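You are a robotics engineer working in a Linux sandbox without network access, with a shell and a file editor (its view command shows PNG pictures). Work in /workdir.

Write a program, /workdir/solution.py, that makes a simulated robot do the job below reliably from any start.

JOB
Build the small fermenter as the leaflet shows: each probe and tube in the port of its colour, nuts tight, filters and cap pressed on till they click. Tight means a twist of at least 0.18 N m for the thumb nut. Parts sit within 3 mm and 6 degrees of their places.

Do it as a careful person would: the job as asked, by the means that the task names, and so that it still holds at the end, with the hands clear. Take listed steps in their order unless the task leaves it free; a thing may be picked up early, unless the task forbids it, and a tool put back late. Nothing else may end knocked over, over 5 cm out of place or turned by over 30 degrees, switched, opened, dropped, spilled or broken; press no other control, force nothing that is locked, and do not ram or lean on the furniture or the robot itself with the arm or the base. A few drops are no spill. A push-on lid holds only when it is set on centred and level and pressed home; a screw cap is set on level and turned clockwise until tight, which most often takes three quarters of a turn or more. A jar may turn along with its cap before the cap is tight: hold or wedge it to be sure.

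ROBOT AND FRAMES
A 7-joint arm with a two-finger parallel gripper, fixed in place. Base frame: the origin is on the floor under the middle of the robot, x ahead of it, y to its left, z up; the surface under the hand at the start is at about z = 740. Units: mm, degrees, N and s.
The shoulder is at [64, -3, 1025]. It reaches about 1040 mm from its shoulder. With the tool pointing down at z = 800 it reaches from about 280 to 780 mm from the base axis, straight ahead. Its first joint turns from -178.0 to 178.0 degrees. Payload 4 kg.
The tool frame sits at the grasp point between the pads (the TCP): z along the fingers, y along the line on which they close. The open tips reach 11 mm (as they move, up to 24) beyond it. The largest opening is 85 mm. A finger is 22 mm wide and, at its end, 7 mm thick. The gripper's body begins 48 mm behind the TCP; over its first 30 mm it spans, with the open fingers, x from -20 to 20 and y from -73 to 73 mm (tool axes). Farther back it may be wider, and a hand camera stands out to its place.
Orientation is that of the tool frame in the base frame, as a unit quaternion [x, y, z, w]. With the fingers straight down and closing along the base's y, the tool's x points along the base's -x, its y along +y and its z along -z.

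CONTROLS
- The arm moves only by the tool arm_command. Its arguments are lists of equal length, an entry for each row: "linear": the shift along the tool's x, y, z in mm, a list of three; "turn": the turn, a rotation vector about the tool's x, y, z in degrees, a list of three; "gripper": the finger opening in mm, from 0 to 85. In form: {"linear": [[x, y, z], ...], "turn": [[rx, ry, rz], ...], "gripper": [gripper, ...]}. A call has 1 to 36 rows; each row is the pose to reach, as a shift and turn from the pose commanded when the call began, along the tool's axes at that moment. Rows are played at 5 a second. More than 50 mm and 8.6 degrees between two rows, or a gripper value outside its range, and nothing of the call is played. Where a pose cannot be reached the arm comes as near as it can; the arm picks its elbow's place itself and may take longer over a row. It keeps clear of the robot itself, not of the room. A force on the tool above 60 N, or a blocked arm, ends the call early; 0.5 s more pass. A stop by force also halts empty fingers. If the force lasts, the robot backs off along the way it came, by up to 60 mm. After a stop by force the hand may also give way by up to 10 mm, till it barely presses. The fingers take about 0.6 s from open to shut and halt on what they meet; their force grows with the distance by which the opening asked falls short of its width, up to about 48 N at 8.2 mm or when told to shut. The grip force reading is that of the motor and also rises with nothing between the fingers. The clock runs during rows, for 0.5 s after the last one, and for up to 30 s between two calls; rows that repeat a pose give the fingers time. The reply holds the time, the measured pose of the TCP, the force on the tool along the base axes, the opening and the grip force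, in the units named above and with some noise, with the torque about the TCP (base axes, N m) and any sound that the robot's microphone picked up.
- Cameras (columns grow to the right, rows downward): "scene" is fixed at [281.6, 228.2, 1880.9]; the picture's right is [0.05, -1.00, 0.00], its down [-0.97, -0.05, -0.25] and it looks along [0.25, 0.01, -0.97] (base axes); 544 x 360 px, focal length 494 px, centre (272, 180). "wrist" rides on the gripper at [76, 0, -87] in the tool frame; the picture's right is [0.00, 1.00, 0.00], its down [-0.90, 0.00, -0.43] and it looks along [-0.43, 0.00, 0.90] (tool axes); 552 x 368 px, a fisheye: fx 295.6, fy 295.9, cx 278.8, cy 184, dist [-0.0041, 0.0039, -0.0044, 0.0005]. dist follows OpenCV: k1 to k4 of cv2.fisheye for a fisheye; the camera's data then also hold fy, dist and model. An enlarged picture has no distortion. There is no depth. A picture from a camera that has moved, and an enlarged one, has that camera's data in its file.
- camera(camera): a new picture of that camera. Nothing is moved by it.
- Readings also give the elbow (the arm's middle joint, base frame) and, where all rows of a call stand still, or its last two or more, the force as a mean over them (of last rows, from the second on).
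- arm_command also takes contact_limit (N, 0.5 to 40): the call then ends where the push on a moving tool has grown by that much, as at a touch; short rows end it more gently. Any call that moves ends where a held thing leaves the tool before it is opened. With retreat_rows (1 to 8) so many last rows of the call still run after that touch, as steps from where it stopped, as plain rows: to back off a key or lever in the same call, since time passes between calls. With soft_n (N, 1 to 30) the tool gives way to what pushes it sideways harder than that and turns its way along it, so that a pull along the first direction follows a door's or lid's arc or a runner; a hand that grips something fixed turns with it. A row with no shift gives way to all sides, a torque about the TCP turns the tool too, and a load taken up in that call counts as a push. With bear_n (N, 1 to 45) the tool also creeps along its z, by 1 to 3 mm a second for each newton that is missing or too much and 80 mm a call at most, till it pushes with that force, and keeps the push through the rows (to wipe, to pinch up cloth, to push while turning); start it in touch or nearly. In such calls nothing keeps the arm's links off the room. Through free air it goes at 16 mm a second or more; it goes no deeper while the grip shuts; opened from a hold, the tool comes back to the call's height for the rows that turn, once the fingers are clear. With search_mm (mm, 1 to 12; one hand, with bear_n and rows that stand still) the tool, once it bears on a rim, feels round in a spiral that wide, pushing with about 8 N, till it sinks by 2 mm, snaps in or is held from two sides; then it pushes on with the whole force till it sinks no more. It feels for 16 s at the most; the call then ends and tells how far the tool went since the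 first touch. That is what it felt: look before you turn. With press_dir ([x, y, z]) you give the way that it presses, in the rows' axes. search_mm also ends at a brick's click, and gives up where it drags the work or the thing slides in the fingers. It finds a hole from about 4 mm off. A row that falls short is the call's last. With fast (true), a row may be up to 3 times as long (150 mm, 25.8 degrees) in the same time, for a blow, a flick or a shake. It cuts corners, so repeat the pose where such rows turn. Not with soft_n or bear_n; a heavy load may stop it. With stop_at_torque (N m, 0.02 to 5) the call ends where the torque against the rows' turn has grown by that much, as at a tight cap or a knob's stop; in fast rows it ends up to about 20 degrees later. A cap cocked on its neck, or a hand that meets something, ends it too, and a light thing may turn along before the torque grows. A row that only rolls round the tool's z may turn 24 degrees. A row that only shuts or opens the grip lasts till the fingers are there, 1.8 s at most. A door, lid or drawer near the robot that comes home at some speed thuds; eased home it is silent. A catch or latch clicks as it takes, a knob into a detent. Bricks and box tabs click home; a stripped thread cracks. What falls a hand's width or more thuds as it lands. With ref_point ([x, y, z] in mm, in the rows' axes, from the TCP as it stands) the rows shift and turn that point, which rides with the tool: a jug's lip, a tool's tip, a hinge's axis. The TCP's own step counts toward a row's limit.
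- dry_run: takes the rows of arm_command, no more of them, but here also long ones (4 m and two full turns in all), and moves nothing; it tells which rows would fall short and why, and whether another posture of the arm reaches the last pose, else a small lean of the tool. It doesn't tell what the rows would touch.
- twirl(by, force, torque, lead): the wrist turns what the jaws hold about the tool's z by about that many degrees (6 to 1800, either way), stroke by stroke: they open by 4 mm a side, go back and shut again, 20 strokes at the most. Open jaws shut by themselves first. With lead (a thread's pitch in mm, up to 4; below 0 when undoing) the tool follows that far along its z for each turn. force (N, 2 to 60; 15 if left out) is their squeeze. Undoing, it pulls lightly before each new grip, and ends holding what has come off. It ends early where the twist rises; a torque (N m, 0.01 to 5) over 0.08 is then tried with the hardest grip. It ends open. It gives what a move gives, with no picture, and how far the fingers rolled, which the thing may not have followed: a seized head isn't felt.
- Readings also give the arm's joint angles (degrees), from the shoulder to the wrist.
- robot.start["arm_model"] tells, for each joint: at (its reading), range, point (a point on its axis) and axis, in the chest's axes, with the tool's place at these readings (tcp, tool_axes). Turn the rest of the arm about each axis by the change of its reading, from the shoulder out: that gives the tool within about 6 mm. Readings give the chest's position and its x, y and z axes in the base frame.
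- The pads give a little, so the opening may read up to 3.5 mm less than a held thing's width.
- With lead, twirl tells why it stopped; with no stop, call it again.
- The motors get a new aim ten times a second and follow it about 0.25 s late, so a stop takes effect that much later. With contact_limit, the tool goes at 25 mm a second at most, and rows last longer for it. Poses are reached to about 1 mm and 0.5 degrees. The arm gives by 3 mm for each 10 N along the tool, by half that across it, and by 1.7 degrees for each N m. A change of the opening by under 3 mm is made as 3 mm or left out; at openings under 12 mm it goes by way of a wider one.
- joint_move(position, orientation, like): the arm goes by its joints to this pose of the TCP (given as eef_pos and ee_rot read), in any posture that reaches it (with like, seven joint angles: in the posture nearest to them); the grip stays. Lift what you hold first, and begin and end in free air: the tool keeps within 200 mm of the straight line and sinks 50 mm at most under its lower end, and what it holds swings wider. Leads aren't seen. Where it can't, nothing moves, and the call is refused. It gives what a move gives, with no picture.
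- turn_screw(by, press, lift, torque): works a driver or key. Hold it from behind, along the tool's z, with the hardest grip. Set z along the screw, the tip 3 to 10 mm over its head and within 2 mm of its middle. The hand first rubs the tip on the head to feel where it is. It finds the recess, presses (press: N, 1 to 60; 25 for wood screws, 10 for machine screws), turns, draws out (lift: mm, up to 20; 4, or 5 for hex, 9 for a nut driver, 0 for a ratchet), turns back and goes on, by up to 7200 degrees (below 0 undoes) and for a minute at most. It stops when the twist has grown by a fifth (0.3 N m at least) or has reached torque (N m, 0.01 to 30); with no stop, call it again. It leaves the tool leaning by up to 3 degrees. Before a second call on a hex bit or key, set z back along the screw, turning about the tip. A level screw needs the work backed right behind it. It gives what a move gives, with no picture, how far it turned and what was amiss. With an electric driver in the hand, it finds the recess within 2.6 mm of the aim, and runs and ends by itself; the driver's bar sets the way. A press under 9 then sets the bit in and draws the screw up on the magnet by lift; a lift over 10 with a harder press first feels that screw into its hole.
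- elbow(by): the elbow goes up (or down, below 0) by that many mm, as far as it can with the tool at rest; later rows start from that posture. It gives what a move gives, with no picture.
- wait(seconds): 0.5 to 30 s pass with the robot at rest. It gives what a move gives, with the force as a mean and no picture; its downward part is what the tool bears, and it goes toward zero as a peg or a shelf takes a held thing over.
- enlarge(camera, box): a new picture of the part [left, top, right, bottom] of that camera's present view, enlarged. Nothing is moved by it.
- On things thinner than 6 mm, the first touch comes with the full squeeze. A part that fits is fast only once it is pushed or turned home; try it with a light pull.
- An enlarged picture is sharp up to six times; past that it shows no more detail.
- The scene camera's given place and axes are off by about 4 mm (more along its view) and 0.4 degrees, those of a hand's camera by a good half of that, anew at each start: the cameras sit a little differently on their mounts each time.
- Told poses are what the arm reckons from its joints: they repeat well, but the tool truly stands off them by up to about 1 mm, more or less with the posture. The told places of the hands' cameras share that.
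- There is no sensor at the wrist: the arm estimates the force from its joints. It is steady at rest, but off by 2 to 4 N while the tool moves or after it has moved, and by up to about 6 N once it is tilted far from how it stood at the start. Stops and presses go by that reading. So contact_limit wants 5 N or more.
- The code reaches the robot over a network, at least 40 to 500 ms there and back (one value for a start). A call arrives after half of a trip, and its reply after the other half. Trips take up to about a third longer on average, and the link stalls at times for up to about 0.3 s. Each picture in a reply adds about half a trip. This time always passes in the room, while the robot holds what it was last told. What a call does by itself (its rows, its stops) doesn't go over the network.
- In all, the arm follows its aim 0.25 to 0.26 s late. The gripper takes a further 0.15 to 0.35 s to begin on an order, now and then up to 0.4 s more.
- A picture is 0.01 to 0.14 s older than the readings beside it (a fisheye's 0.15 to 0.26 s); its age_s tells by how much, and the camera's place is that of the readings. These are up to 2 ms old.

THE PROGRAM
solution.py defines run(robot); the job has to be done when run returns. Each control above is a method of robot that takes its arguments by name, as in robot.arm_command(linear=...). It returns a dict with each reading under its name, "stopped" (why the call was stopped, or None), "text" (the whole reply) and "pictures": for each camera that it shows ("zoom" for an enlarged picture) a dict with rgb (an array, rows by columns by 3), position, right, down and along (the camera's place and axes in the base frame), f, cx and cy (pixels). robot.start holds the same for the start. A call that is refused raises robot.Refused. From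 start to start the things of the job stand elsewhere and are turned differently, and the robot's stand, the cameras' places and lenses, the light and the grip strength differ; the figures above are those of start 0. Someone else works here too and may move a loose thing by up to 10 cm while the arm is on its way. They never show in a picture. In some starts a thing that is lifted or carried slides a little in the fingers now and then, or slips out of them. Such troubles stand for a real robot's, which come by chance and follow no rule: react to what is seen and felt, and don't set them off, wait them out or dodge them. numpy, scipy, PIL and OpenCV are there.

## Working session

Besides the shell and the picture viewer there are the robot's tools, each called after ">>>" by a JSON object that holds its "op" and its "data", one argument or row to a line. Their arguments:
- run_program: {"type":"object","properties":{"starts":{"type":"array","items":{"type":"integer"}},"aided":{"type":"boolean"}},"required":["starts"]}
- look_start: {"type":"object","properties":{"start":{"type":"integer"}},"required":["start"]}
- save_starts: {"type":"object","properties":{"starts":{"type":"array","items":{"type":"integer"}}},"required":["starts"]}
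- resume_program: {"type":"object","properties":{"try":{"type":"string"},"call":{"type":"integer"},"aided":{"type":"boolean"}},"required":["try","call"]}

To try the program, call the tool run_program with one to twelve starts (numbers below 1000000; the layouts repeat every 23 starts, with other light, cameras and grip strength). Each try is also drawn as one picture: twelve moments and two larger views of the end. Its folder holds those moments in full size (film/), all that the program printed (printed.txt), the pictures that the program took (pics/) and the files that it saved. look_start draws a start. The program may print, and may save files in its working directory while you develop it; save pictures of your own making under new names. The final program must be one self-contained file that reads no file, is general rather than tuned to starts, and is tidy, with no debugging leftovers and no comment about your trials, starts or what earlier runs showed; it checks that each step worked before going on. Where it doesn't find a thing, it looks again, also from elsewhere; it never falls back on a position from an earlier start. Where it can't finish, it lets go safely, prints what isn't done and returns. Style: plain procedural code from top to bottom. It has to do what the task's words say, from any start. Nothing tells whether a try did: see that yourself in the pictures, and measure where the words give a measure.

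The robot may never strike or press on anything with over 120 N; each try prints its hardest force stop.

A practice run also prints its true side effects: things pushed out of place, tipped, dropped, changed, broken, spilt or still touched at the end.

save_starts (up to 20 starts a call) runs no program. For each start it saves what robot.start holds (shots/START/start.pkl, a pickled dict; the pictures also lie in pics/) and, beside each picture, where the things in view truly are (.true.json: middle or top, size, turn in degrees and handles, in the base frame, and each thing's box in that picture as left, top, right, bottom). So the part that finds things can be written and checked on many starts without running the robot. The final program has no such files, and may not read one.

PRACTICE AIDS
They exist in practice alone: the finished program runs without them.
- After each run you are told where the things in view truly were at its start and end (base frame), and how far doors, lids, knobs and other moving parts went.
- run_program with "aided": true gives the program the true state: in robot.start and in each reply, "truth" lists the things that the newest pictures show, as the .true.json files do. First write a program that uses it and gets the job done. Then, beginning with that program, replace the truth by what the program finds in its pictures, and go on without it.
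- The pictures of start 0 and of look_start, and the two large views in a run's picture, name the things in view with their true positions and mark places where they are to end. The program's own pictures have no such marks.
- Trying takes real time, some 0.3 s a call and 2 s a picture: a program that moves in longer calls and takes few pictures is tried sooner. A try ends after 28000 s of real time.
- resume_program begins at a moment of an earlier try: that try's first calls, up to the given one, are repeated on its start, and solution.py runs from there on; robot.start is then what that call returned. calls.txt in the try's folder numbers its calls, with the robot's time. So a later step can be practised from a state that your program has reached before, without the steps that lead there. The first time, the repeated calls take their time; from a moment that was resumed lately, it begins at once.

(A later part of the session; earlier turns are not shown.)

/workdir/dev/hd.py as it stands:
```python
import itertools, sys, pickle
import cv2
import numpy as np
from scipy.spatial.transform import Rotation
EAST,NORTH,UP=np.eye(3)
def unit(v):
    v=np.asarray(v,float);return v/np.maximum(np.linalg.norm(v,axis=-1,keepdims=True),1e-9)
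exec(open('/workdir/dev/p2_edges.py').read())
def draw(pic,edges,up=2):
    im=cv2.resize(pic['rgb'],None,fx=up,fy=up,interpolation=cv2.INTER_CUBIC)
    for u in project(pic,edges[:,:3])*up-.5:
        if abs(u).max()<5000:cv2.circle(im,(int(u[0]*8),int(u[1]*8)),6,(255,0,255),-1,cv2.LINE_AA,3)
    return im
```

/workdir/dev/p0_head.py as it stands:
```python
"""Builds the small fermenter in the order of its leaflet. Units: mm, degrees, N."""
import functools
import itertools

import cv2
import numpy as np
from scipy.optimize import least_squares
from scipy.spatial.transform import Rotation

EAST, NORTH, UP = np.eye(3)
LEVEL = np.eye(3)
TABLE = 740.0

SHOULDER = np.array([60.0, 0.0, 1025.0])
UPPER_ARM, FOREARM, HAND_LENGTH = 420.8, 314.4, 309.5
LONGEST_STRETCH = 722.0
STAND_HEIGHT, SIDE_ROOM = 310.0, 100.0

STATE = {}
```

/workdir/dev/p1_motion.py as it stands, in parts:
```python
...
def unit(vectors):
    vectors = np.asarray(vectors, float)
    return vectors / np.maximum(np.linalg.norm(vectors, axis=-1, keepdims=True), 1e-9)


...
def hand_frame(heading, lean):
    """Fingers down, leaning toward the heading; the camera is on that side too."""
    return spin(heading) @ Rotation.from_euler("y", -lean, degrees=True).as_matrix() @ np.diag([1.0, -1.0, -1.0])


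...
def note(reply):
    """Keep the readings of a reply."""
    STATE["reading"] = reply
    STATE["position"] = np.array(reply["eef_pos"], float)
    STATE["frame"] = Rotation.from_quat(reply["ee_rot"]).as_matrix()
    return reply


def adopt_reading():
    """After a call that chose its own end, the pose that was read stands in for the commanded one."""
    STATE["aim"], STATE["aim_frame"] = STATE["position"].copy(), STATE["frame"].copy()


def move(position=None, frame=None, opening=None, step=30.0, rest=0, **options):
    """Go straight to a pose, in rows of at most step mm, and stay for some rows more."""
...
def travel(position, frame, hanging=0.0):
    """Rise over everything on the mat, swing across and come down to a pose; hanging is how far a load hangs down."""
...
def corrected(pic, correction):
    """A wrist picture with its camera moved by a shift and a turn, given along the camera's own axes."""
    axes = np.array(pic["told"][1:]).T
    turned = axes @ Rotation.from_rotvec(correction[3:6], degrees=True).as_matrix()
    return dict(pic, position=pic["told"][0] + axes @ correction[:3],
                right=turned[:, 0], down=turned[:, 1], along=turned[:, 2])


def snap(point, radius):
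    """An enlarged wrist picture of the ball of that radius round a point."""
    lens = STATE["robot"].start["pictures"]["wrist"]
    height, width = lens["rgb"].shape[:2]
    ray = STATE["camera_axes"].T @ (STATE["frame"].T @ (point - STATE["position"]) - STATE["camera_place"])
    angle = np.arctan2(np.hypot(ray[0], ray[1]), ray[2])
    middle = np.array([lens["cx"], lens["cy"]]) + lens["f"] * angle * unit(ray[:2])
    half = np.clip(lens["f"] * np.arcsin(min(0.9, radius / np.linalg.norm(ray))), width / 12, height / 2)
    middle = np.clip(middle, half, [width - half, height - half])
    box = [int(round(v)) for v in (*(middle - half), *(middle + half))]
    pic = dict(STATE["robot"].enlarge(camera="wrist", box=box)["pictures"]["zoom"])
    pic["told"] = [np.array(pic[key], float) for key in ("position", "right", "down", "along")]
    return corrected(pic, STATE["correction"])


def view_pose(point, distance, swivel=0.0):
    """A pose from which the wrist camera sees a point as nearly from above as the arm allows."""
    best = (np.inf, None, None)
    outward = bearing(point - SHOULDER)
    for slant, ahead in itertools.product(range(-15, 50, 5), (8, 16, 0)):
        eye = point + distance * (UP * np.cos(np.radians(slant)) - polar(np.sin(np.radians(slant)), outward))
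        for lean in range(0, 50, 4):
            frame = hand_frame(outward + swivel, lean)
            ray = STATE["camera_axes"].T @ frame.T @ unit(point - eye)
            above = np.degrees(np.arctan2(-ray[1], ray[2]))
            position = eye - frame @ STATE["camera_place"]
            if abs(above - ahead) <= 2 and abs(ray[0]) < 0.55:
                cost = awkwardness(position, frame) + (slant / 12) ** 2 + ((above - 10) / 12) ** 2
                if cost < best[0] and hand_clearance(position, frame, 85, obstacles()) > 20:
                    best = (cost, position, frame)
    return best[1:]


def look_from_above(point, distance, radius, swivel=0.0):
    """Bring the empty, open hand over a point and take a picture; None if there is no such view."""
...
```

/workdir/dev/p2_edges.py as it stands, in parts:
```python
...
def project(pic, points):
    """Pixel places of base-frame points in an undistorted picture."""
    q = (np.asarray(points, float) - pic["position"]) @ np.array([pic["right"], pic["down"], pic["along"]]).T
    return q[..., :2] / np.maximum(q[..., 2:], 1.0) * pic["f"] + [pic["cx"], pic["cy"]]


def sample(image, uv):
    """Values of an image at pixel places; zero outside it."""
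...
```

```bash
cd /workdir && cat dev/p2_edges.py dev/e5.py; cat dev/m4.py
```

```text
# ---------------------------------------------------------------- edges in pictures

def project(pic, points):
    """Pixel places of base-frame points in an undistorted picture."""
    q = (np.asarray(points, float) - pic["position"]) @ np.array([pic["right"], pic["down"], pic["along"]]).T
    return q[..., :2] / np.maximum(q[..., 2:], 1.0) * pic["f"] + [pic["cx"], pic["cy"]]


def sample(image, uv):
    """Values of an image at pixel places; zero outside it."""
    flat = (np.asarray(uv).reshape(-1, 2) - 0.5).astype(np.float32)
    count = len(flat)
    flat = np.concatenate([flat, np.zeros((-count % 1024, 2), np.float32)]).reshape(-1, 1024, 2)
    values = cv2.remap(image, flat, None, cv2.INTER_LINEAR)
    return values.reshape((-1,) + image.shape[2:])[:count].reshape(np.shape(uv)[:-1] + image.shape[2:])


def pixels_per_mm(pic, point):
    return pic["f"] / ((np.asarray(point) - pic["position"]) @ pic["along"])


def edge_field(pic, blur):
    """Edge direction (as a doubled angle) at each pixel, near 1 in length on a clear edge."""
    key = ("edges", round(blur, 1))
    if key not in pic:
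        light = np.log(pic["rgb"].astype(np.float32) + 25.0)
        grey = light.mean(2, keepdims=True)
        smooth = cv2.GaussianBlur(grey + 1.5 * (light - grey), (0, 0), key[1])
        gx = cv2.Scharr(smooth, cv2.CV_32F, 1, 0) / 32
        gy = cv2.Scharr(smooth, cv2.CV_32F, 0, 1) / 32
        field = np.dstack([(gx * gx - gy * gy).sum(2), 2 * (gx * gy).sum(2)])
        size = np.sqrt(np.hypot(field[..., 0], field[..., 1])) + 1e-9
        reach = 2 * int(1.5 * blur + 0.5) + 1
        peak = cv2.dilate(size, cv2.getStructuringElement(cv2.MORPH_ELLIPSE, (reach, reach)))
        floor = max(3.0 * np.percentile(size, 30), 0.015 / blur)
        pic[key] = (field / (size * (peak + floor))[..., None]).astype(np.float32)
    return pic[key]


def inside(shape, foot, axis, points):
    """Which points lie in the material of a turned shape."""
    rel = points - foot
    z = rel @ axis
    r = np.sqrt(np.maximum((rel * rel).sum(-1) - z * z, 0.0))
    outer = np.array(shape["outer"], float)
    solid = (z > outer[0, 1] + 0.1) & (z < outer[-1, 1] - 0.1) & (r < np.interp(z, outer[:, 1], outer[:, 0]) - 0.1)
    if "bore" in shape:
        bore = np.array(shape["bore"], float)
        solid &= r > np.interp(z, bore[:, 1], bore[:, 0]) + 0.1
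    return solid


def unhidden(edges, eye, solids):
    """The edge points that none of the solids, each (shape, foot, axis), hides from the eye."""
    rays = unit(eye - edges[:, :3])
    steps = np.concatenate([np.arange(0.5, 6, 0.5), np.arange(6, 40, 1.5), np.arange(40, 130, 4.0)])
    points = edges[:, None, :3] + rays[:, None] * steps[:, None]
    seen = np.ones(len(edges), bool)
    for shape, foot, axis in solids:
        seen &= ~inside(shape, foot, axis, points).any(1)
    return edges[seen]


def circle(centre, radius, axis=UP, spacing=1.2):
    """Edge points of a circle: rows of place and direction."""
    a = unit(np.cross(axis, [1.0, 0.0, 0.0] if abs(axis[0]) < 0.9 else UP))
    b = np.cross(axis, a)
    turn = np.linspace(0, 2 * np.pi, int(np.clip(2 * np.pi * radius / spacing, 20, 120)), endpoint=False)[:, None]
    return np.hstack([centre + radius * (a * np.cos(turn) + b * np.sin(turn)), b * np.cos(turn) - a * np.sin(turn)])


def segment(start, end, spacing=1.2):
    """Edge points of a straight line."""
    length = np.linalg.norm(end - start)
    count = max(2, int(length / spacing))
    share = (np.arange(count)[:, None] + 0.5) / count
    return np.hstack([start + share * (end - start), np.tile((end - start) / length, (count, 1))])


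def outline(shape, foot, axis, eye):
    """The edges of a turned shape that show from the eye: its rims and the flanks of its cylinders."""
    foot = np.asarray(foot, float)
    edges = [circle(foot + z * axis, r, axis) for r, z in shape["rims"]]
    toward = eye - foot - ((eye - foot) @ axis) * axis
    distance = np.linalg.norm(toward)
    for (r0, z0), (r1, z1) in zip(shape["outer"], shape["outer"][1:]):
        if r0 == r1 and z1 - z0 > 3 and distance > 1.2 * r0:
            steep = np.clip(abs((eye - foot) @ axis - z1) / distance, 1.0, 6.0)
            ahead = toward / distance
            for sign in (-1, 1):
                flank = r0 * (ahead * r0 / distance + sign * np.cross(axis, ahead) * np.sqrt(1 - (r0 / distance) ** 2))
                edges.append(segment(foot + z0 * axis + flank, foot + z1 * axis + flank, 1.2 * steep))
    return unhidden(np.vstack(edges), eye, [(shape, foot, axis)])


def edge_directions(pic, edges):
    """Pixel places of edge points and their normals, plain and as doubled angles."""
    uv = project(pic, edges[:, :3])
    along = unit(project(pic, edges[:, :3] + 0.05 * edges[:, 3:]) - uv)
    normal = np.stack([along[:, 1], -along[:, 0]], 1)
    return uv, normal, np.stack([normal[:, 0] ** 2 - normal[:, 1] ** 2, 2 * normal[:, 0] * normal[:, 1]], 1)


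def in_view(pic, edges, border=3):
    uv = project(pic, edges[:, :3])
    height, width = pic["rgb"].shape[:2]
    return edges[(uv > border).all(1) & (uv < [width - border, height - border]).all(1)]


def agreement(pic, edges, blur=1.0):
    """How well the picture shows these edges, from about 0 to 1."""
    edges = in_view(pic, edges)
    if len(edges) < 10:
        return 0.0
    uv, _, doubled = edge_directions(pic, edges)
    return float((sample(edge_field(pic, blur), uv) * doubled).sum(1).mean())


def best_shift(pic, edges, first, second, reach):
    """The shift within reach along two directions that lays the edges best on the picture."""
    edges = edges[np.linspace(0, len(edges) - 1, min(len(edges), 260)).astype(int)]
    scale = pixels_per_mm(pic, edges[:, :3].mean(0))
    step = max(1.3 / scale, reach / 40, 0.25)
    grid = np.arange(-int(reach / step), int(reach / step) + 1) * step
    shifts = (grid[:, None, None] * first + grid[None, :, None] * second).reshape(-1, 3)
    shifts = shifts[np.linalg.norm(shifts, axis=1) <= reach]
    doubled = edge_directions(pic, edges)[2]
    field = edge_field(pic, max(1.0, 0.8 * step * scale))
    scores = (sample(field, project(pic, edges[None, :, :3] + shifts[:, None])) * doubled).sum(2).mean(1)
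    return shifts[np.argmax(scores)]


def best_twist(pic, edges, centre, freedoms, spreads, blur):
    """The small motion (shift, rotation vector in degrees about centre) that lays the edges best on the picture.

    Each freedom is a row of six numbers, and its spread says how far the thing may well be off that way."""
    edges = in_view(pic, edges)
    freedoms = np.array(freedoms, float)
    if len(edges) < 10:
        return np.zeros(6)
    uv, normal, doubled = edge_directions(pic, edges)
    moved = [edges[:, :3] + 0.01 * (f[:3] + np.cross(np.radians(f[3:]), edges[:, :3] - centre)) for f in freedoms]
    slopes = np.stack([(project(pic, p) - uv) / 0.01 for p in moved], 2)
    across = np.einsum("nik,ni->nk", slopes, normal)
    stiffness = 0.002 / np.array(spreads, float) ** 2
    values, vectors = np.linalg.eigh(across.T @ across / len(edges) + np.diag(stiffness) * 10)
    count = len(freedoms)
    pattern = np.array([p for p in itertools.product((0, -1, 1), repeat=count) if np.count_nonzero(p) <= 2])
    pattern = pattern @ (vectors / np.sqrt(values)).T
    field, best, step = edge_field(pic, blur), np.zeros(count), 0.8 * blur
    for _ in range(80):
        tries = best + step * pattern
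        scores = (sample(field, uv + np.einsum("nik,tk->tni", slopes, tries)) * doubled).sum(2).mean(1)
        pick = int(np.argmax(scores - tries ** 2 @ stiffness))
        best = tries[pick]
        step *= 0.5 if pick == 0 else 1.0
        if step < 0.03:
            break
    return best @ freedoms


def fit(pic, model, foot, frame, freedoms, spreads, reach, plane=(EAST, NORTH)):
    """Fit a model, a function of foot, frame and eye that gives edges. Returns foot, frame and agreement."""
    foot, eye = np.array(foot, float), pic["position"]
    for span in (reach, 3.0) if reach > 8 else (reach,) if reach > 0 else ():
        foot = foot + best_shift(pic, model(foot, frame, eye), plane[0], plane[1], span)
    for blur in (1.8, 1.0):
        twist = best_twist(pic, model(foot, frame, eye), foot, freedoms, spreads, blur)
        foot, frame = foot + twist[:3], Rotation.from_rotvec(twist[3:], degrees=True).as_matrix() @ frame
    return foot, frame, agreement(pic, model(foot, frame, eye))


import pickle,time
def obstacles(): return []
def run(robot):
    start=robot.start;STATE.update(robot=robot,opening=85.,correction=np.zeros(6),mat=(200,740,-240,600));note(start);adopt_reading()
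    lens=start['pictures']['wrist']
    STATE['camera_place']=STATE['frame'].T@(lens['position']-STATE['position'])
    STATE['camera_axes']=STATE['frame'].T@np.array([lens['right'],lens['down'],lens['along']]).T
    t=time.time()
    travel(np.array([370.,150,1150]),hand_frame(0,12));move(rest=1)
    pics=[snap(np.array([430.,150,740]),1000)]
    p=pics[0]
    xs,ys=np.meshgrid(np.arange(100,1000,4.),np.arange(-700,1100,4.),indexing='ij')
    im=sample(p['rgb'].astype(np.float32),project(p,np.dstack([xs,ys,0*xs+740])))
    l=np.log(im+10);g=(l[...,1]-np.maximum(l[...,0],l[...,2])>.08).astype(np.uint8)
    g=cv2.morphologyEx(g,cv2.MORPH_OPEN,np.ones((5,5)));n,lab,st,_=cv2.connectedComponentsWithStats(g);m=lab==1+np.argmax(st[1:,4])
    mat=(*np.percentile(xs[m],[.2,99.8]),*np.percentile(ys[m],[.2,99.8]));print(mat);STATE['mat']=mat
    near,far,right,left=mat
    ys=np.linspace(right+135,left-135,4)
    for x,row in((near+150,ys),(far-120,ys[::-1])):
        for y in row:
            pics.append(look_from_above([x,y,750],400,190));print(STATE['position'],STATE['reading']['joint angles'],posture(STATE['aim'],STATE['aim_frame']).round())
    pickle.dump((mat,pics),open('survey.pkl','wb'));print(time.time()-t)
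from fit0 import *
exec(open('/workdir/dev/hd.py').read())
from scipy.optimize import minimize
np.set_printoptions(legacy='1.25',suppress=True,linewidth=200)
R='runs/006_start0/'
V=[L(R+'plate%d.pkl'%i) for i in range(8)];VB=[L(R+'plateb%d.pkl'%i) for i in range(8)]
def Rz(a):return Rotation.from_euler('z',a,degrees=True).as_matrix()
def tri(foot,F,b,z):
    c=[foot+F@np.array(p) for p in((b,10,z),(b,-10,z),(b+14,0,z))]
    return np.vstack([segment(c[i-1],c[i],.7) for i in range(3)])
def model(foot,F,eye):
    ax=F[:,2]
    E=[circle(foot+F@(pol(72,a)+[0,0,10]),4.72,ax,.7) for a in(50,180,310)]+[tri(foot,F,63.5,10)]
    E+=[circle(foot+F@(pol(37,a)+[0,0,16]),8.5,ax) for a in range(0,360,60)]
    return np.vstack(E)
def scan(items,off,rs,zs,blur=1.):
    return np.array([[np.mean([agreement(p,circle(f+F@(np.array(off)+[0,0,z]),r,F[:,2]),blur) for p,f,F in items]) for r in rs] for z in zs])
def peaks(A,rs,zs,n=6):
    from scipy.ndimage import maximum_filter
    m=(A==maximum_filter(A,5));i,j=np.nonzero(m);o=np.argsort(-A[i,j])[:n]
    return [(round(rs[j[q]],2),round(zs[i[q]],2),round(A[i[q],j[q]],2)) for q in o]
fits=[]
for p in V:
    f,F,s=fit(p,model,[619,414,740],Rz(-52),np.eye(6),[5,5,5,1,1,2],10);fits.append((p,f,F));print(f.round(2),Rotation.from_matrix(F).as_rotvec(degrees=True).round(2),round(s,2))
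KP=np.array([pol(72,a)+[0,0,10] for a in(0,50,180,310)]+[pol(37,a)+[0,0,16] for a in range(0,360,60)])
U=[project(p,f+KP@F.T) for p,f,F in fits]
def res(x):
    o=[x[:6]/[2.5,2.5,3.5,.3,.3,.3],[(x[8]-740)/1.],x[10:]/.2]
    for i,(p,u) in enumerate(zip(V,U)):
        c=corr(p,x[:6]);o.append(((project(c,x[6:9]+x[10+3*i:13+3*i]+KP@Rz(x[9]).T)-u)/.3).ravel())
    return np.concatenate(o)
s=least_squares(res,np.r_[np.zeros(6),619,414,740,-52,np.zeros(24)]);x=s.x;print(x[:10].round(2),x[10:].reshape(-1,3).round(2),np.sqrt(np.diag(np.linalg.inv(s.jac.T@s.jac)))[:10].round(2),s.cost)
k=x[:6]
if 1:
    fb=[(b,f,F) for b,(p,f,F) in zip(VB,fits)]
    rs=np.arange(80,86,.1);zs=np.arange(6,13,.25);print('rim',peaks(scan(fits,[0,0,0],rs,zs),rs,zs))
    rs=np.arange(4,17,.1);zs=np.arange(29,35,.25);print('boss',peaks(scan(fb,[0,0,0],rs,zs),rs,zs))
    rs=np.arange(5,14,.1);zs=np.arange(9,18,.25);print('port',peaks(scan(fb,pol(37,60),rs,zs),rs,zs),peaks(scan(fb,pol(37,120),rs,zs),rs,zs))
    rs=np.arange(4,6,.05);zs=np.arange(8,12,.25);print('hole',peaks(scan(fits,pol(72,50),rs,zs),rs,zs))
V=[corr(L(R+'ves%d.pkl'%i),k) for i in range(5)]+[corr(L('runs/007_start0/side_ves.pkl'),k)];B=[corr(L(R+'vesb%d.pkl'%i),k) for i in range(5)]
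s=minimize(lambda x:-np.mean([agreement(p,circle(np.array([x[0],x[1],x[2]]),x[3]),1.5) for p in B]),[603,162,778,11],method='Nelder-Mead',options={'initial_simplex':np.array([603,162,778,11])+np.vstack([np.zeros(4),.5*np.eye(4)])});print(s.x,s.fun);c0=s.x[:3]*[1,1,0]
B=[(p,c0,np.eye(3)) for p in B];V=[(p,c0,Rz(174)) for p in V];O=[0,0,0]
rs=np.arange(3,13,.1);zs=np.arange(770,784,.25);print(peaks(scan(B,O,rs,zs),rs,zs))
rs=np.arange(82,88,.25);zs=np.arange(738,756,.5);print(peaks(scan(V,O,rs,zs),rs,zs))
rs=np.arange(44,74,.25);zs=np.arange(825,850,.5);print(peaks(scan(V,O,rs,zs),rs,zs))
rs=np.arange(44,58,.25);zs=np.arange(744,760,.5);print(peaks(scan(V,O,rs,zs),rs,zs))
s=minimize(lambda x:-np.mean([agreement(p,np.vstack([circle(c0+pol(x[0],x[1]+a)+[0,0,x[2]],x[3]) for a in(50,180,310)]),1.5) for p,_,_ in V]),[72,174.3,876,3.2],method='Nelder-Mead',options={'initial_simplex':np.array([72,174.3,876,3.2])+np.vstack([np.zeros(4),.5*np.eye(4)])});print(s.x,s.fun)
s=minimize(lambda x:-np.mean([agreement(p,tri(c0,Rz(x[1]),x[0],x[2]),1.5) for p,_,_ in V]),[66,174.3,750],method='Nelder-Mead',options={'initial_simplex':np.array([66,174.3,750])+np.vstack([np.zeros(3),.5*np.eye(3)])});print(s.x,s.fun)
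```

View /workdir/start0/pics/000_scene.png

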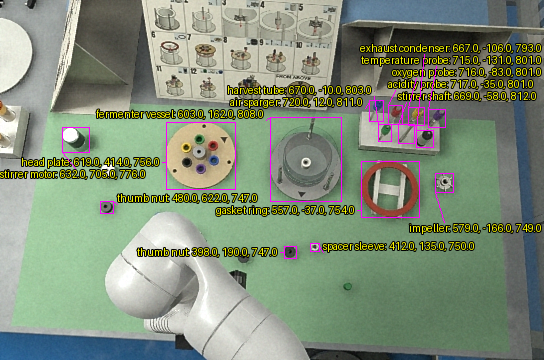

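```bash
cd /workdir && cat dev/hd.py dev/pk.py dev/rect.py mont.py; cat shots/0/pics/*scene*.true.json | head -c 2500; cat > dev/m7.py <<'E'
import pickle,cv2,numpy as np,sys
mat,pics=pickle.load(open(sys.argv[1],'rb'))
ims=[cv2.resize(p['rgb'],(400,int(400*p['rgb'].shape[0]/p['rgb'].shape[1]))) for p in pics]
ims=[np.pad(i,((0,400-i.shape[0]),(0,0),(0,0))) for i in ims]
while len(ims)%3: ims.append(ims[0]*0)
cv2.imwrite('v/s.png',np.vstack([np.hstack(ims[i:i+3]) for i in range(0,len(ims),3)])[...,::-1])
print([(p['rgb'].shape,round(p['f'])) for p in pics])
E
python dev/m7.py runs/009_start6/survey.pkl
```

```text
import itertools, sys, pickle
import cv2
import numpy as np
from scipy.spatial.transform import Rotation
EAST,NORTH,UP=np.eye(3)
def unit(v):
    v=np.asarray(v,float);return v/np.maximum(np.linalg.norm(v,axis=-1,keepdims=True),1e-9)
exec(open('/workdir/dev/p2_edges.py').read())
def draw(pic,edges,up=2):
    im=cv2.resize(pic['rgb'],None,fx=up,fy=up,interpolation=cv2.INTER_CUBIC)
    for u in project(pic,edges[:,:3])*up-.5:
        if abs(u).max()<5000:cv2.circle(im,(int(u[0]*8),int(u[1]*8)),6,(255,0,255),-1,cv2.LINE_AA,3)
    return im
import pickle,sys,numpy as np
sys.path.insert(0,'/workdir')
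from PIL import Image,ImageDraw
def sheet(ims,out,cols=3,scale=1.,labels=None):
    ims=[Image.fromarray(i) if isinstance(i,np.ndarray) else i for i in ims]
    ims=[i.resize((int(i.width*scale),int(i.height*scale)),Image.LANCZOS) for i in ims]
    w=max(i.width for i in ims);h=max(i.height for i in ims);rows=(len(ims)+cols-1)//cols
    M=Image.new('RGB',(w*cols,h*rows))
    for k,i in enumerate(ims):
        M.paste(i,((k%cols)*w,(k//cols)*h))
        if labels:ImageDraw.Draw(M).text(((k%cols)*w+3,(k//cols)*h+3),str(labels[k]),fill=(255,255,0))
    M.save(out)
if __name__=='__main__':
    sheet([pickle.load(open(f,'rb'))['rgb'] for f in sys.argv[4:]],sys.argv[1],int(sys.argv[2]),float(sys.argv[3]),[f.split('/')[-1] for f in sys.argv[4:]])
import pickle,sys,numpy as np,cv2
sys.path.insert(0,'/workdir/dev')
from lib0 import proj
from pk import sheet
def rect(c,O,ex,ey,xr,yr,s=6,grid=10,gamma=1.):
    xs=np.arange(xr[0],xr[1],1/s);ys=np.arange(yr[1],yr[0],-1/s)
    X,Y=np.meshgrid(xs,ys);P=np.array(O)+X[...,None]*np.array(ex)+Y[...,None]*np.array(ey)
    uv=(proj(c,P)-0.5).astype(np.float32)
    im=cv2.remap(c['rgb'],uv[...,0],uv[...,1],cv2.INTER_CUBIC)
    im=(255*(im/255.)**gamma).astype(np.uint8)
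    o=im.copy()
    for x in np.arange(np.ceil(xr[0]/grid)*grid,xr[1],grid):
        u=int(round((x-xr[0])*s));cv2.line(o,(u,0),(u,len(ys)),(255,255,0),1)
    for y in np.arange(np.ceil(yr[0]/grid)*grid,yr[1],grid):
        v=int(round((yr[1]-y)*s));cv2.line(o,(0,v),(len(xs),v),(255,255,0),1)
    im=cv2.addWeighted(im,.7,o,.3,0)
    for x in np.arange(np.ceil(xr[0]/grid)*grid,xr[1],grid):
        cv2.putText(im,'%d'%x,(int((x-xr[0])*s)-8,len(ys)-3),0,.35,(255,0,0))
    for y in np.arange(np.ceil(yr[0]/grid)*grid,yr[1],grid):
        cv2.putText(im,'%d'%y,(1,int((yr[1]-y)*s)+3),0,.35,(255,0,0))
    return im
def side(c,xy,w,zr,s=6,grid=10,gamma=1.):
    d=np.array([xy[0],xy[1],0.])-c['position']*[1,1,0];d/=np.linalg.norm(d)
    return rect(c,[xy[0],xy[1],0],[d[1],-d[0],0],[0,0,1],(-w,w),zr,s,grid,gamma)
def L(f):return pickle.load(open(f,'rb'))
import sys
from PIL import Image, ImageDraw
def mont(files,out,cols=2,scale=1.0,label=True):
    ims=[Image.open(f).convert('RGB') for f in files]
    ims=[i.resize((int(i.width*scale),int(i.height*scale)),Image.LANCZOS) for i in ims]
    w=max(i.width for i in ims);h=max(i.height for i in ims)
    rows=(len(ims)+cols-1)//cols
    M=Image.new('RGB',(w*cols,h*rows))
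    for k,i in enumerate(ims):
        M.paste(i,((k%cols)*w,(k//cols)*h))
        if label: ImageDraw.Draw(M).text(((k%cols)*w+3,(k//cols)*h+3),'/'.join(files[k].split('/')[-3:])[-34:],fill=(255,255,0))
    M.save(out)
if __name__=='__main__':
    mont(sys.argv[4:],sys.argv[1],int(sys.argv[2]),float(sys.argv[3]))
{"time_s": 0.0, "things": [{"name": "fermenter vessel", "centre": [603.0, 162.0, 808.0], "size": [170.0, 170.0, 136.0], "yaw": -96.0, "tilt": 0, "foot_top_z": [740.0, 876.0], "box": [270, 117, 341, 201]}, {"name": "stirrer shaft", "centre": [669.0, -58.0, 812.0], "size": [8.0, 8.0, 134.0], "yaw": -92.0, "tilt": 0, "foot_top_z": [745.0, 879.0], "box": [398, 124, 414, 143]}, {"name": "impeller", "centre": [421.0, 414.0, 749.0], "size": [44.0, 39.0, 18.0], "yaw": 115.0, "tilt": 0, "foot_top_z": [740.0, 758.0]}, {"name": "impeller", "centre": [579.0, -166.0, 749.0], "size": [44.0, 39.0, 18.0], "yaw": -56.0, "tilt": 0, "foot_top_z": [740.0, 758.0], "box": [435, 173, 453, 192]}, {"name": "spacer sleeve", "centre": [412.0, 135.0, 750.0], "size": [18.0, 17.0, 20.0], "yaw": -161.0, "tilt": 0, "foot_top_z": [740.0, 760.0], "box": [310, 243, 319, 251]}, {"name": "gasket ring", "centre": [557.0, -37.0, 754.0], "size": [134.0, 134.0, 5.0], "yaw": -96.0, "tilt": 0, "foot_top_z": [752.0, 757.0], "box": [361, 161, 419, 217]}, {"name": "head plate", "centre": [619.0, 414.0, 756.0], "size": [165.0, 165.0, 32.0], "yaw": 38.0, "tilt": 0, "foot_top_z": [740.0, 772.0], "box": [166, 122, 235, 189]}, {"name": "air sparger", "centre": [720.0, 12.0, 811.0], "size": [18.0, 18.0, 131.0], "yaw": -92.0, "tilt": 1, "foot_top_z": [745.0, 876.0], "box": [369, 100, 383, 121]}, {"name": "harvest tube", "centre": [670.0, -10.0, 803.0], "size": [18.0, 18.0, 116.0], "yaw": -92.0, "tilt": 0, "foot_top_z":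 [745.0, 861.0], "box": [378, 124, 391, 141]}, {"name": "acidity probe", "centre": [717.0, -35.0, 801.0], "size": [18.0, 18.0, 112.0], "yaw": -92.0, "tilt": 0, "foot_top_z": [745.0, 857.0], "box": [388, 105, 402, 124]}, {"name": "oxygen probe", "centre": [716.0, -83.0, 801.0], "size": [18.0, 18.0, 112.0], "yaw": -92.0, "tilt": 0, "foot_top_z": [745.0, 857.0], "box": [408, 107, 424, 125]}, {"name": "temperature probe", "centre": [715.0, -131.0, 801.0], "size": [18.0, 18.0, 112.0], "yaw": -92.0, "tilt": 0, "foot_top_z": [745.0, 857.0], "box": [428, 109, 445, 127]}, {"name": "exhaust condenser", "centre": [667.0, -106.0, 793.0], "size": [23.0, 23.0, 95.0], "yaw": -92.0, "tilt": 0, "foot_top_z": [746.0, 841.0], "box": [416, 130, 433, 147]}, {"name": "stirrer motor", "centre": [632.0, 705.0, 776.0], "size": [38.0, 38.0, 72.0], "yaw": 111.0, "tilt": 0, "foot_top_z": [740.0, 812.0], "box": [62, 127, 89, 152]}, {"name": "thumb nut", "centre": [398.0, 190.0, 747.0], "size": [26.0, 26.0, 15.0], "yaw": 23[((552, 552, 3), 321), ((552, 552, 3), 435), ((552, 552, 3), 433), ((552, 552, 3), 433), ((552, 552, 3), 433), ((552, 552, 3), 433), ((552, 552, 3), 433), ((552, 552, 3), 433), ((552, 552, 3), 433)]
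```

View /workdir/v/s.png

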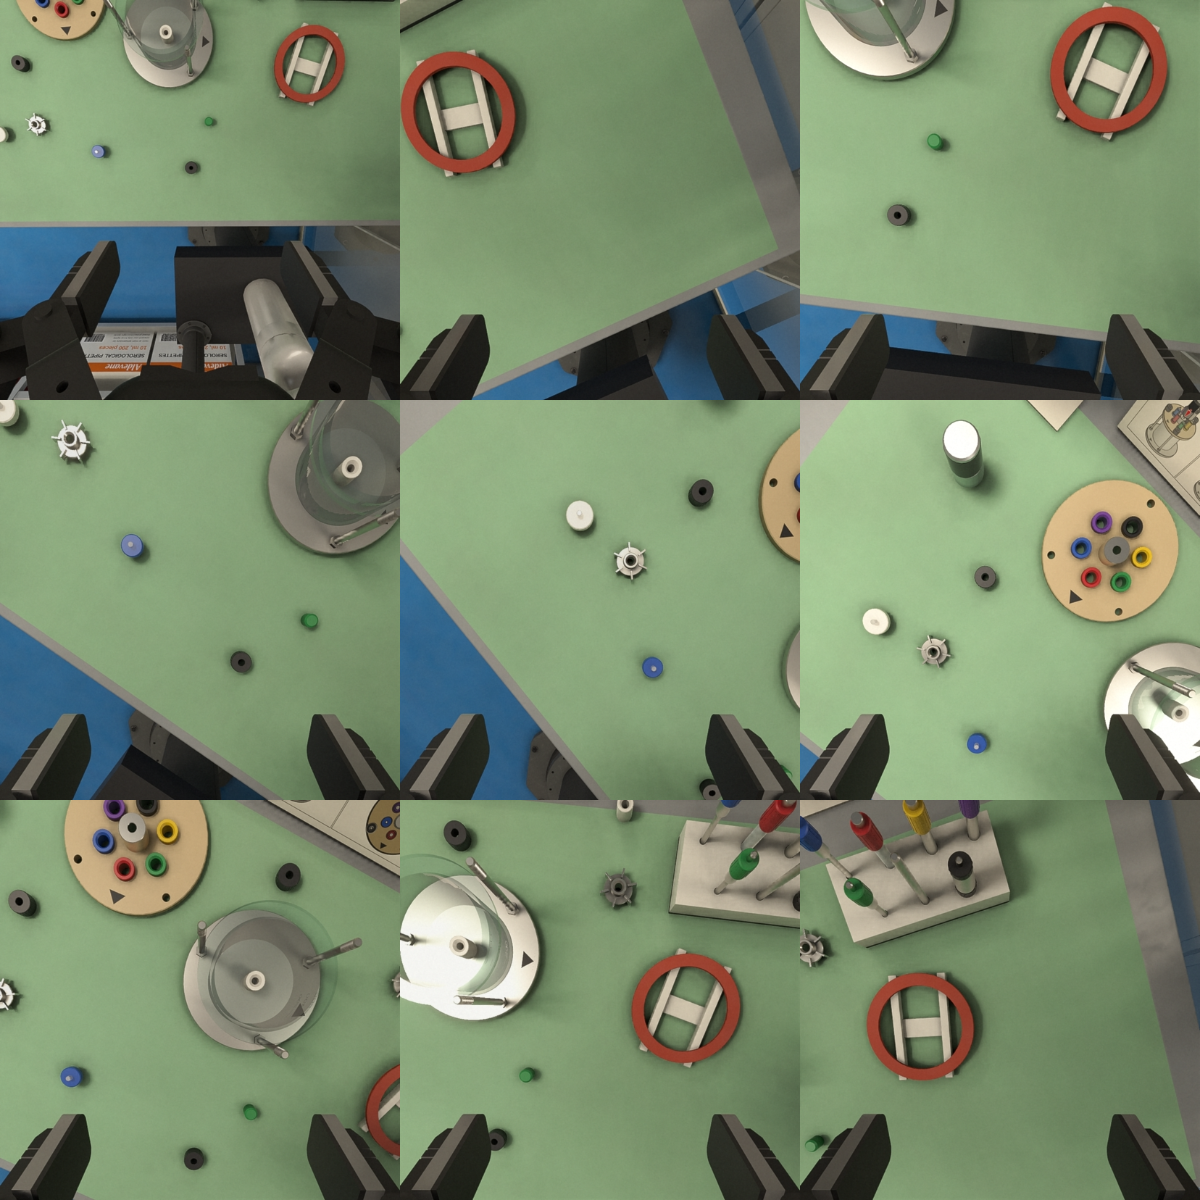

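```bash
cd /workdir && python - <<'E'
import re
s=open('dev/p1_motion.py').read()
old=s[s.index('def snap('):s.index('def view_pose')]
new='''def enlarged(box):
    pic = dict(STATE["robot"].enlarge(camera="wrist", box=[int(round(v)) for v in box])["pictures"]["zoom"])
    pic["told"] = [np.array(pic[key], float) for key in ("position", "right", "down", "along")]
    return corrected(pic, STATE["correction"])


def snap(point, radius):
    """An enlarged wrist picture of the ball of that radius round a point."""
    lens = STATE["robot"].start["pictures"]["wrist"]
    height, width = lens["rgb"].shape[:2]
    ray = STATE["camera_axes"].T @ (STATE["frame"].T @ (point - STATE["position"]) - STATE["camera_place"])
    angle = np.arctan2(np.hypot(ray[0], ray[1]), ray[2])
    middle = np.array([lens["cx"], lens["cy"]]) + lens["f"] * angle * unit(ray[:2])
    half = np.clip(lens["f"] * np.arcsin(min(0.9, radius / np.linalg.norm(ray))), width / 12, height / 2)
    middle = np.clip(middle, half, [width - half, height - half])
    return enlarged([*(middle - half), *(middle + half)])


'''
open('dev/p1_motion.py','w').write(s.replace(old,new))
s=open('dev/p2_edges.py').read()
s=s.replace("for span in (reach, 3.0)","for width in (reach, 3.0)").replace("plane[0], plane[1], span)","plane[0], plane[1], width)")
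open('dev/p2_edges.py','w').write(s)
E
cat > dev/e6.py <<'E'
import pickle,time
def obstacles(): return []
def plan_view(pic, xs, ys, z):
    grid = np.stack(np.meshgrid(xs, ys, [z], indexing="ij"), -1)[:, :, 0]
    return sample(pic["rgb"].astype(np.float32), project(pic, grid))
def run(robot):
    start=robot.start;STATE.update(robot=robot,opening=85.,correction=np.zeros(6),mat=(200,740,-240,600));note(start);adopt_reading()
    lens=start['pictures']['wrist']
    STATE['camera_place']=STATE['frame'].T@(lens['position']-STATE['position'])
    STATE['camera_axes']=STATE['frame'].T@np.array([lens['right'],lens['down'],lens['along']]).T
    truths=[start['truth']]
    oe=robot.enlarge
    def en(**k):
        r=oe(**k);truths.append(r.get('truth'));return r
    robot.enlarge=en
    travel(np.array([400.,170,1180]),hand_frame(0,26));move(rest=1)
    h,w=lens['rgb'].shape[:2]
    pics=[enlarged([0,0,w,h])]
    xs,ys=np.arange(100,1000,4.),np.arange(-700,1100,4.)
    im=plan_view(pics[0],xs,ys,740.)
    l=np.log(im+10);c=l-l.mean(2,keepdims=True);m0=np.median(c[62:137,175:300].reshape(-1,3),0)
    g=(np.linalg.norm(c-m0,axis=2)<.5*np.linalg.norm(m0)).astype(np.uint8)
    g=cv2.morphologyEx(g,cv2.MORPH_OPEN,np.ones((5,5)));n,lab,st,_=cv2.connectedComponentsWithStats(g);i,j=np.nonzero(lab==1+np.argmax(st[1:,4]))
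    mat=(*np.percentile(xs[i],[.2,99.8]),*np.percentile(ys[j],[.2,99.8]));print(np.round(mat),m0.round(2));STATE['mat']=mat
    near,far,right,left=mat
    ys=np.linspace(right+135,left-135,4)
    for x,row in((near+140,ys),(far-105,ys[::-1])):
        for y in row:
            pics.append(look_from_above([x,y,750],400,205))
    pickle.dump((mat,pics,truths,start['pictures']),open('survey.pkl','wb'))
E
cat dev/p0_head.py dev/p1_motion.py dev/p2_edges.py dev/e6.py > solution.py
```

```text
(no output)
```

>>> {"op": "run_program", "data": {
  "starts": [0,6],
  "aided": true
}}

```text
start 0: the program ran to its end; ended at 40 s after 28 calls; force stops 0; side effects: none; picture: runs/010_start0/film.png
truly, at the start (base frame, mm): fermenter vessel middle [603.0, 162.0, 808.0], turned -96.0 degrees; stirrer shaft middle [669.0, -58.0, 812.0], turned -92.0 degrees; impeller middle [421.0, 414.0, 749.0], turned 115.0 degrees; impeller middle [579.0, -166.0, 749.0], turned -56.0 degrees; spacer sleeve middle [412.0, 135.0, 750.0], turned -161.0 degrees; gasket ring middle [557.0, -37.0, 754.0], turned -96.0 degrees; head plate middle [619.0, 414.0, 756.0], turned 38.0 degrees; air sparger middle [720.0, 12.0, 811.0], turned -92.0 degrees; harvest tube middle [670.0, -10.0, 803.0], turned -92.0 degrees; acidity probe middle [717.0, -35.0, 801.0], turned -92.0 degrees; oxygen probe middle [716.0, -83.0, 801.0], turned -92.0 degrees; temperature probe middle [715.0, -131.0, 801.0], turned -92.0 degrees; exhaust condenser middle [667.0, -106.0, 793.0], turned -92.0 degrees; stirrer motor middle [632.0, 705.0, 776.0], turned 111.0 degrees; thumb nut middle [398.0, 190.0, 747.0], turned 23.0 degrees; thumb nut middle [480.0, 622.0, 747.0], turned 14.0 degrees
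truly, at the end (base frame, mm): fermenter vessel middle [603.0, 162.0, 808.0], turned -96.0 degrees; stirrer shaft middle [669.0, -58.0, 812.0], turned -92.0 degrees; impeller middle [421.0, 414.0, 749.0], turned 115.0 degrees; impeller middle [579.0, -166.0, 749.0], turned -56.0 degrees; spacer sleeve middle [412.0, 135.0, 750.0], turned -161.0 degrees; gasket ring middle [557.0, -37.0, 754.0], turned -96.0 degrees; head plate middle [619.0, 414.0, 756.0], turned 38.0 degrees; air sparger middle [720.0, 12.0, 811.0], turned -92.0 degrees; harvest tube middle [670.0, -10.0, 803.0], turned -92.0 degrees; acidity probe middle [717.0, -35.0, 801.0], turned -92.0 degrees; oxygen probe middle [716.0, -83.0, 801.0], turned -92.0 degrees; temperature probe middle [715.0, -131.0, 801.0], turned -92.0 degrees; exhaust condenser middle [667.0, -106.0, 793.0], turned -92.0 degrees; stirrer motor middle [632.0, 705.0, 776.0], turned 111.0 degrees; thumb nut middle [398.0, 190.0, 747.0], turned 23.0 degrees; thumb nut middle [480.0, 622.0, 747.0], turned 14.0 degrees
[ 204.  744. -304.  800.] [-0.04  0.14 -0.1 ]

start 6: the program ran to its end; ended at 37 s after 27 calls; force stops 0; side effects: none; picture: runs/010_start6/film.png
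truly, at the start (base frame, mm): fermenter vessel middle [620.0, 212.0, 808.0], turned -4.0 degrees; stirrer shaft middle [704.0, -118.0, 812.0], turned -91.0 degrees; impeller middle [467.0, 486.0, 749.0], turned -1.0 degrees; impeller middle [706.0, 39.0, 749.0], turned -72.0 degrees; spacer sleeve middle [791.0, 40.0, 750.0], turned -58.0 degrees; gasket ring middle [573.0, -58.0, 754.0], turned -105.0 degrees; head plate middle [704.0, 407.0, 756.0], turned -86.0 degrees; air sparger middle [755.0, -48.0, 811.0], turned -91.0 degrees; harvest tube middle [705.0, -70.0, 803.0], turned -91.0 degrees; acidity probe middle [753.0, -95.0, 801.0], turned -91.0 degrees; oxygen probe middle [752.0, -143.0, 801.0], turned -91.0 degrees; temperature probe middle [751.0, -191.0, 801.0], turned -91.0 degrees; exhaust condenser middle [703.0, -166.0, 793.0], turned -91.0 degrees; stirrer motor middle [658.0, 599.0, 776.0], turned 86.0 degrees; thumb nut middle [747.0, 230.0, 747.0], turned -40.0 degrees; thumb nut middle [378.0, 171.0, 747.0], turned -75.0 degrees
truly, at the end (base frame, mm): fermenter vessel middle [620.0, 212.0, 808.0], turned -4.0 degrees; stirrer shaft middle [704.0, -118.0, 812.0], turned -91.0 degrees; impeller middle [467.0, 486.0, 749.0], turned -1.0 degrees; impeller middle [706.0, 39.0, 749.0], turned -72.0 degrees; spacer sleeve middle [791.0, 40.0, 750.0], turned -58.0 degrees; gasket ring middle [573.0, -58.0, 754.0], turned -105.0 degrees; head plate middle [704.0, 407.0, 756.0], turned -86.0 degrees; air sparger middle [755.0, -48.0, 811.0], turned -91.0 degrees; harvest tube middle [705.0, -70.0, 803.0], turned -91.0 degrees; acidity probe middle [753.0, -95.0, 801.0], turned -91.0 degrees; oxygen probe middle [752.0, -143.0, 801.0], turned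 -91.0 degrees; temperature probe middle [751.0, -191.0, 801.0], turned -91.0 degrees; exhaust condenser middle [703.0, -166.0, 793.0], turned -91.0 degrees; stirrer motor middle [658.0, 599.0, 776.0], turned 86.0 degrees; thumb nut middle [747.0, 230.0, 747.0], turned -40.0 degrees; thumb nut middle [378.0, 171.0, 747.0], turned -75.0 degrees
[ 252.  792. -356.  748.] [-0.02  0.15 -0.13]
```

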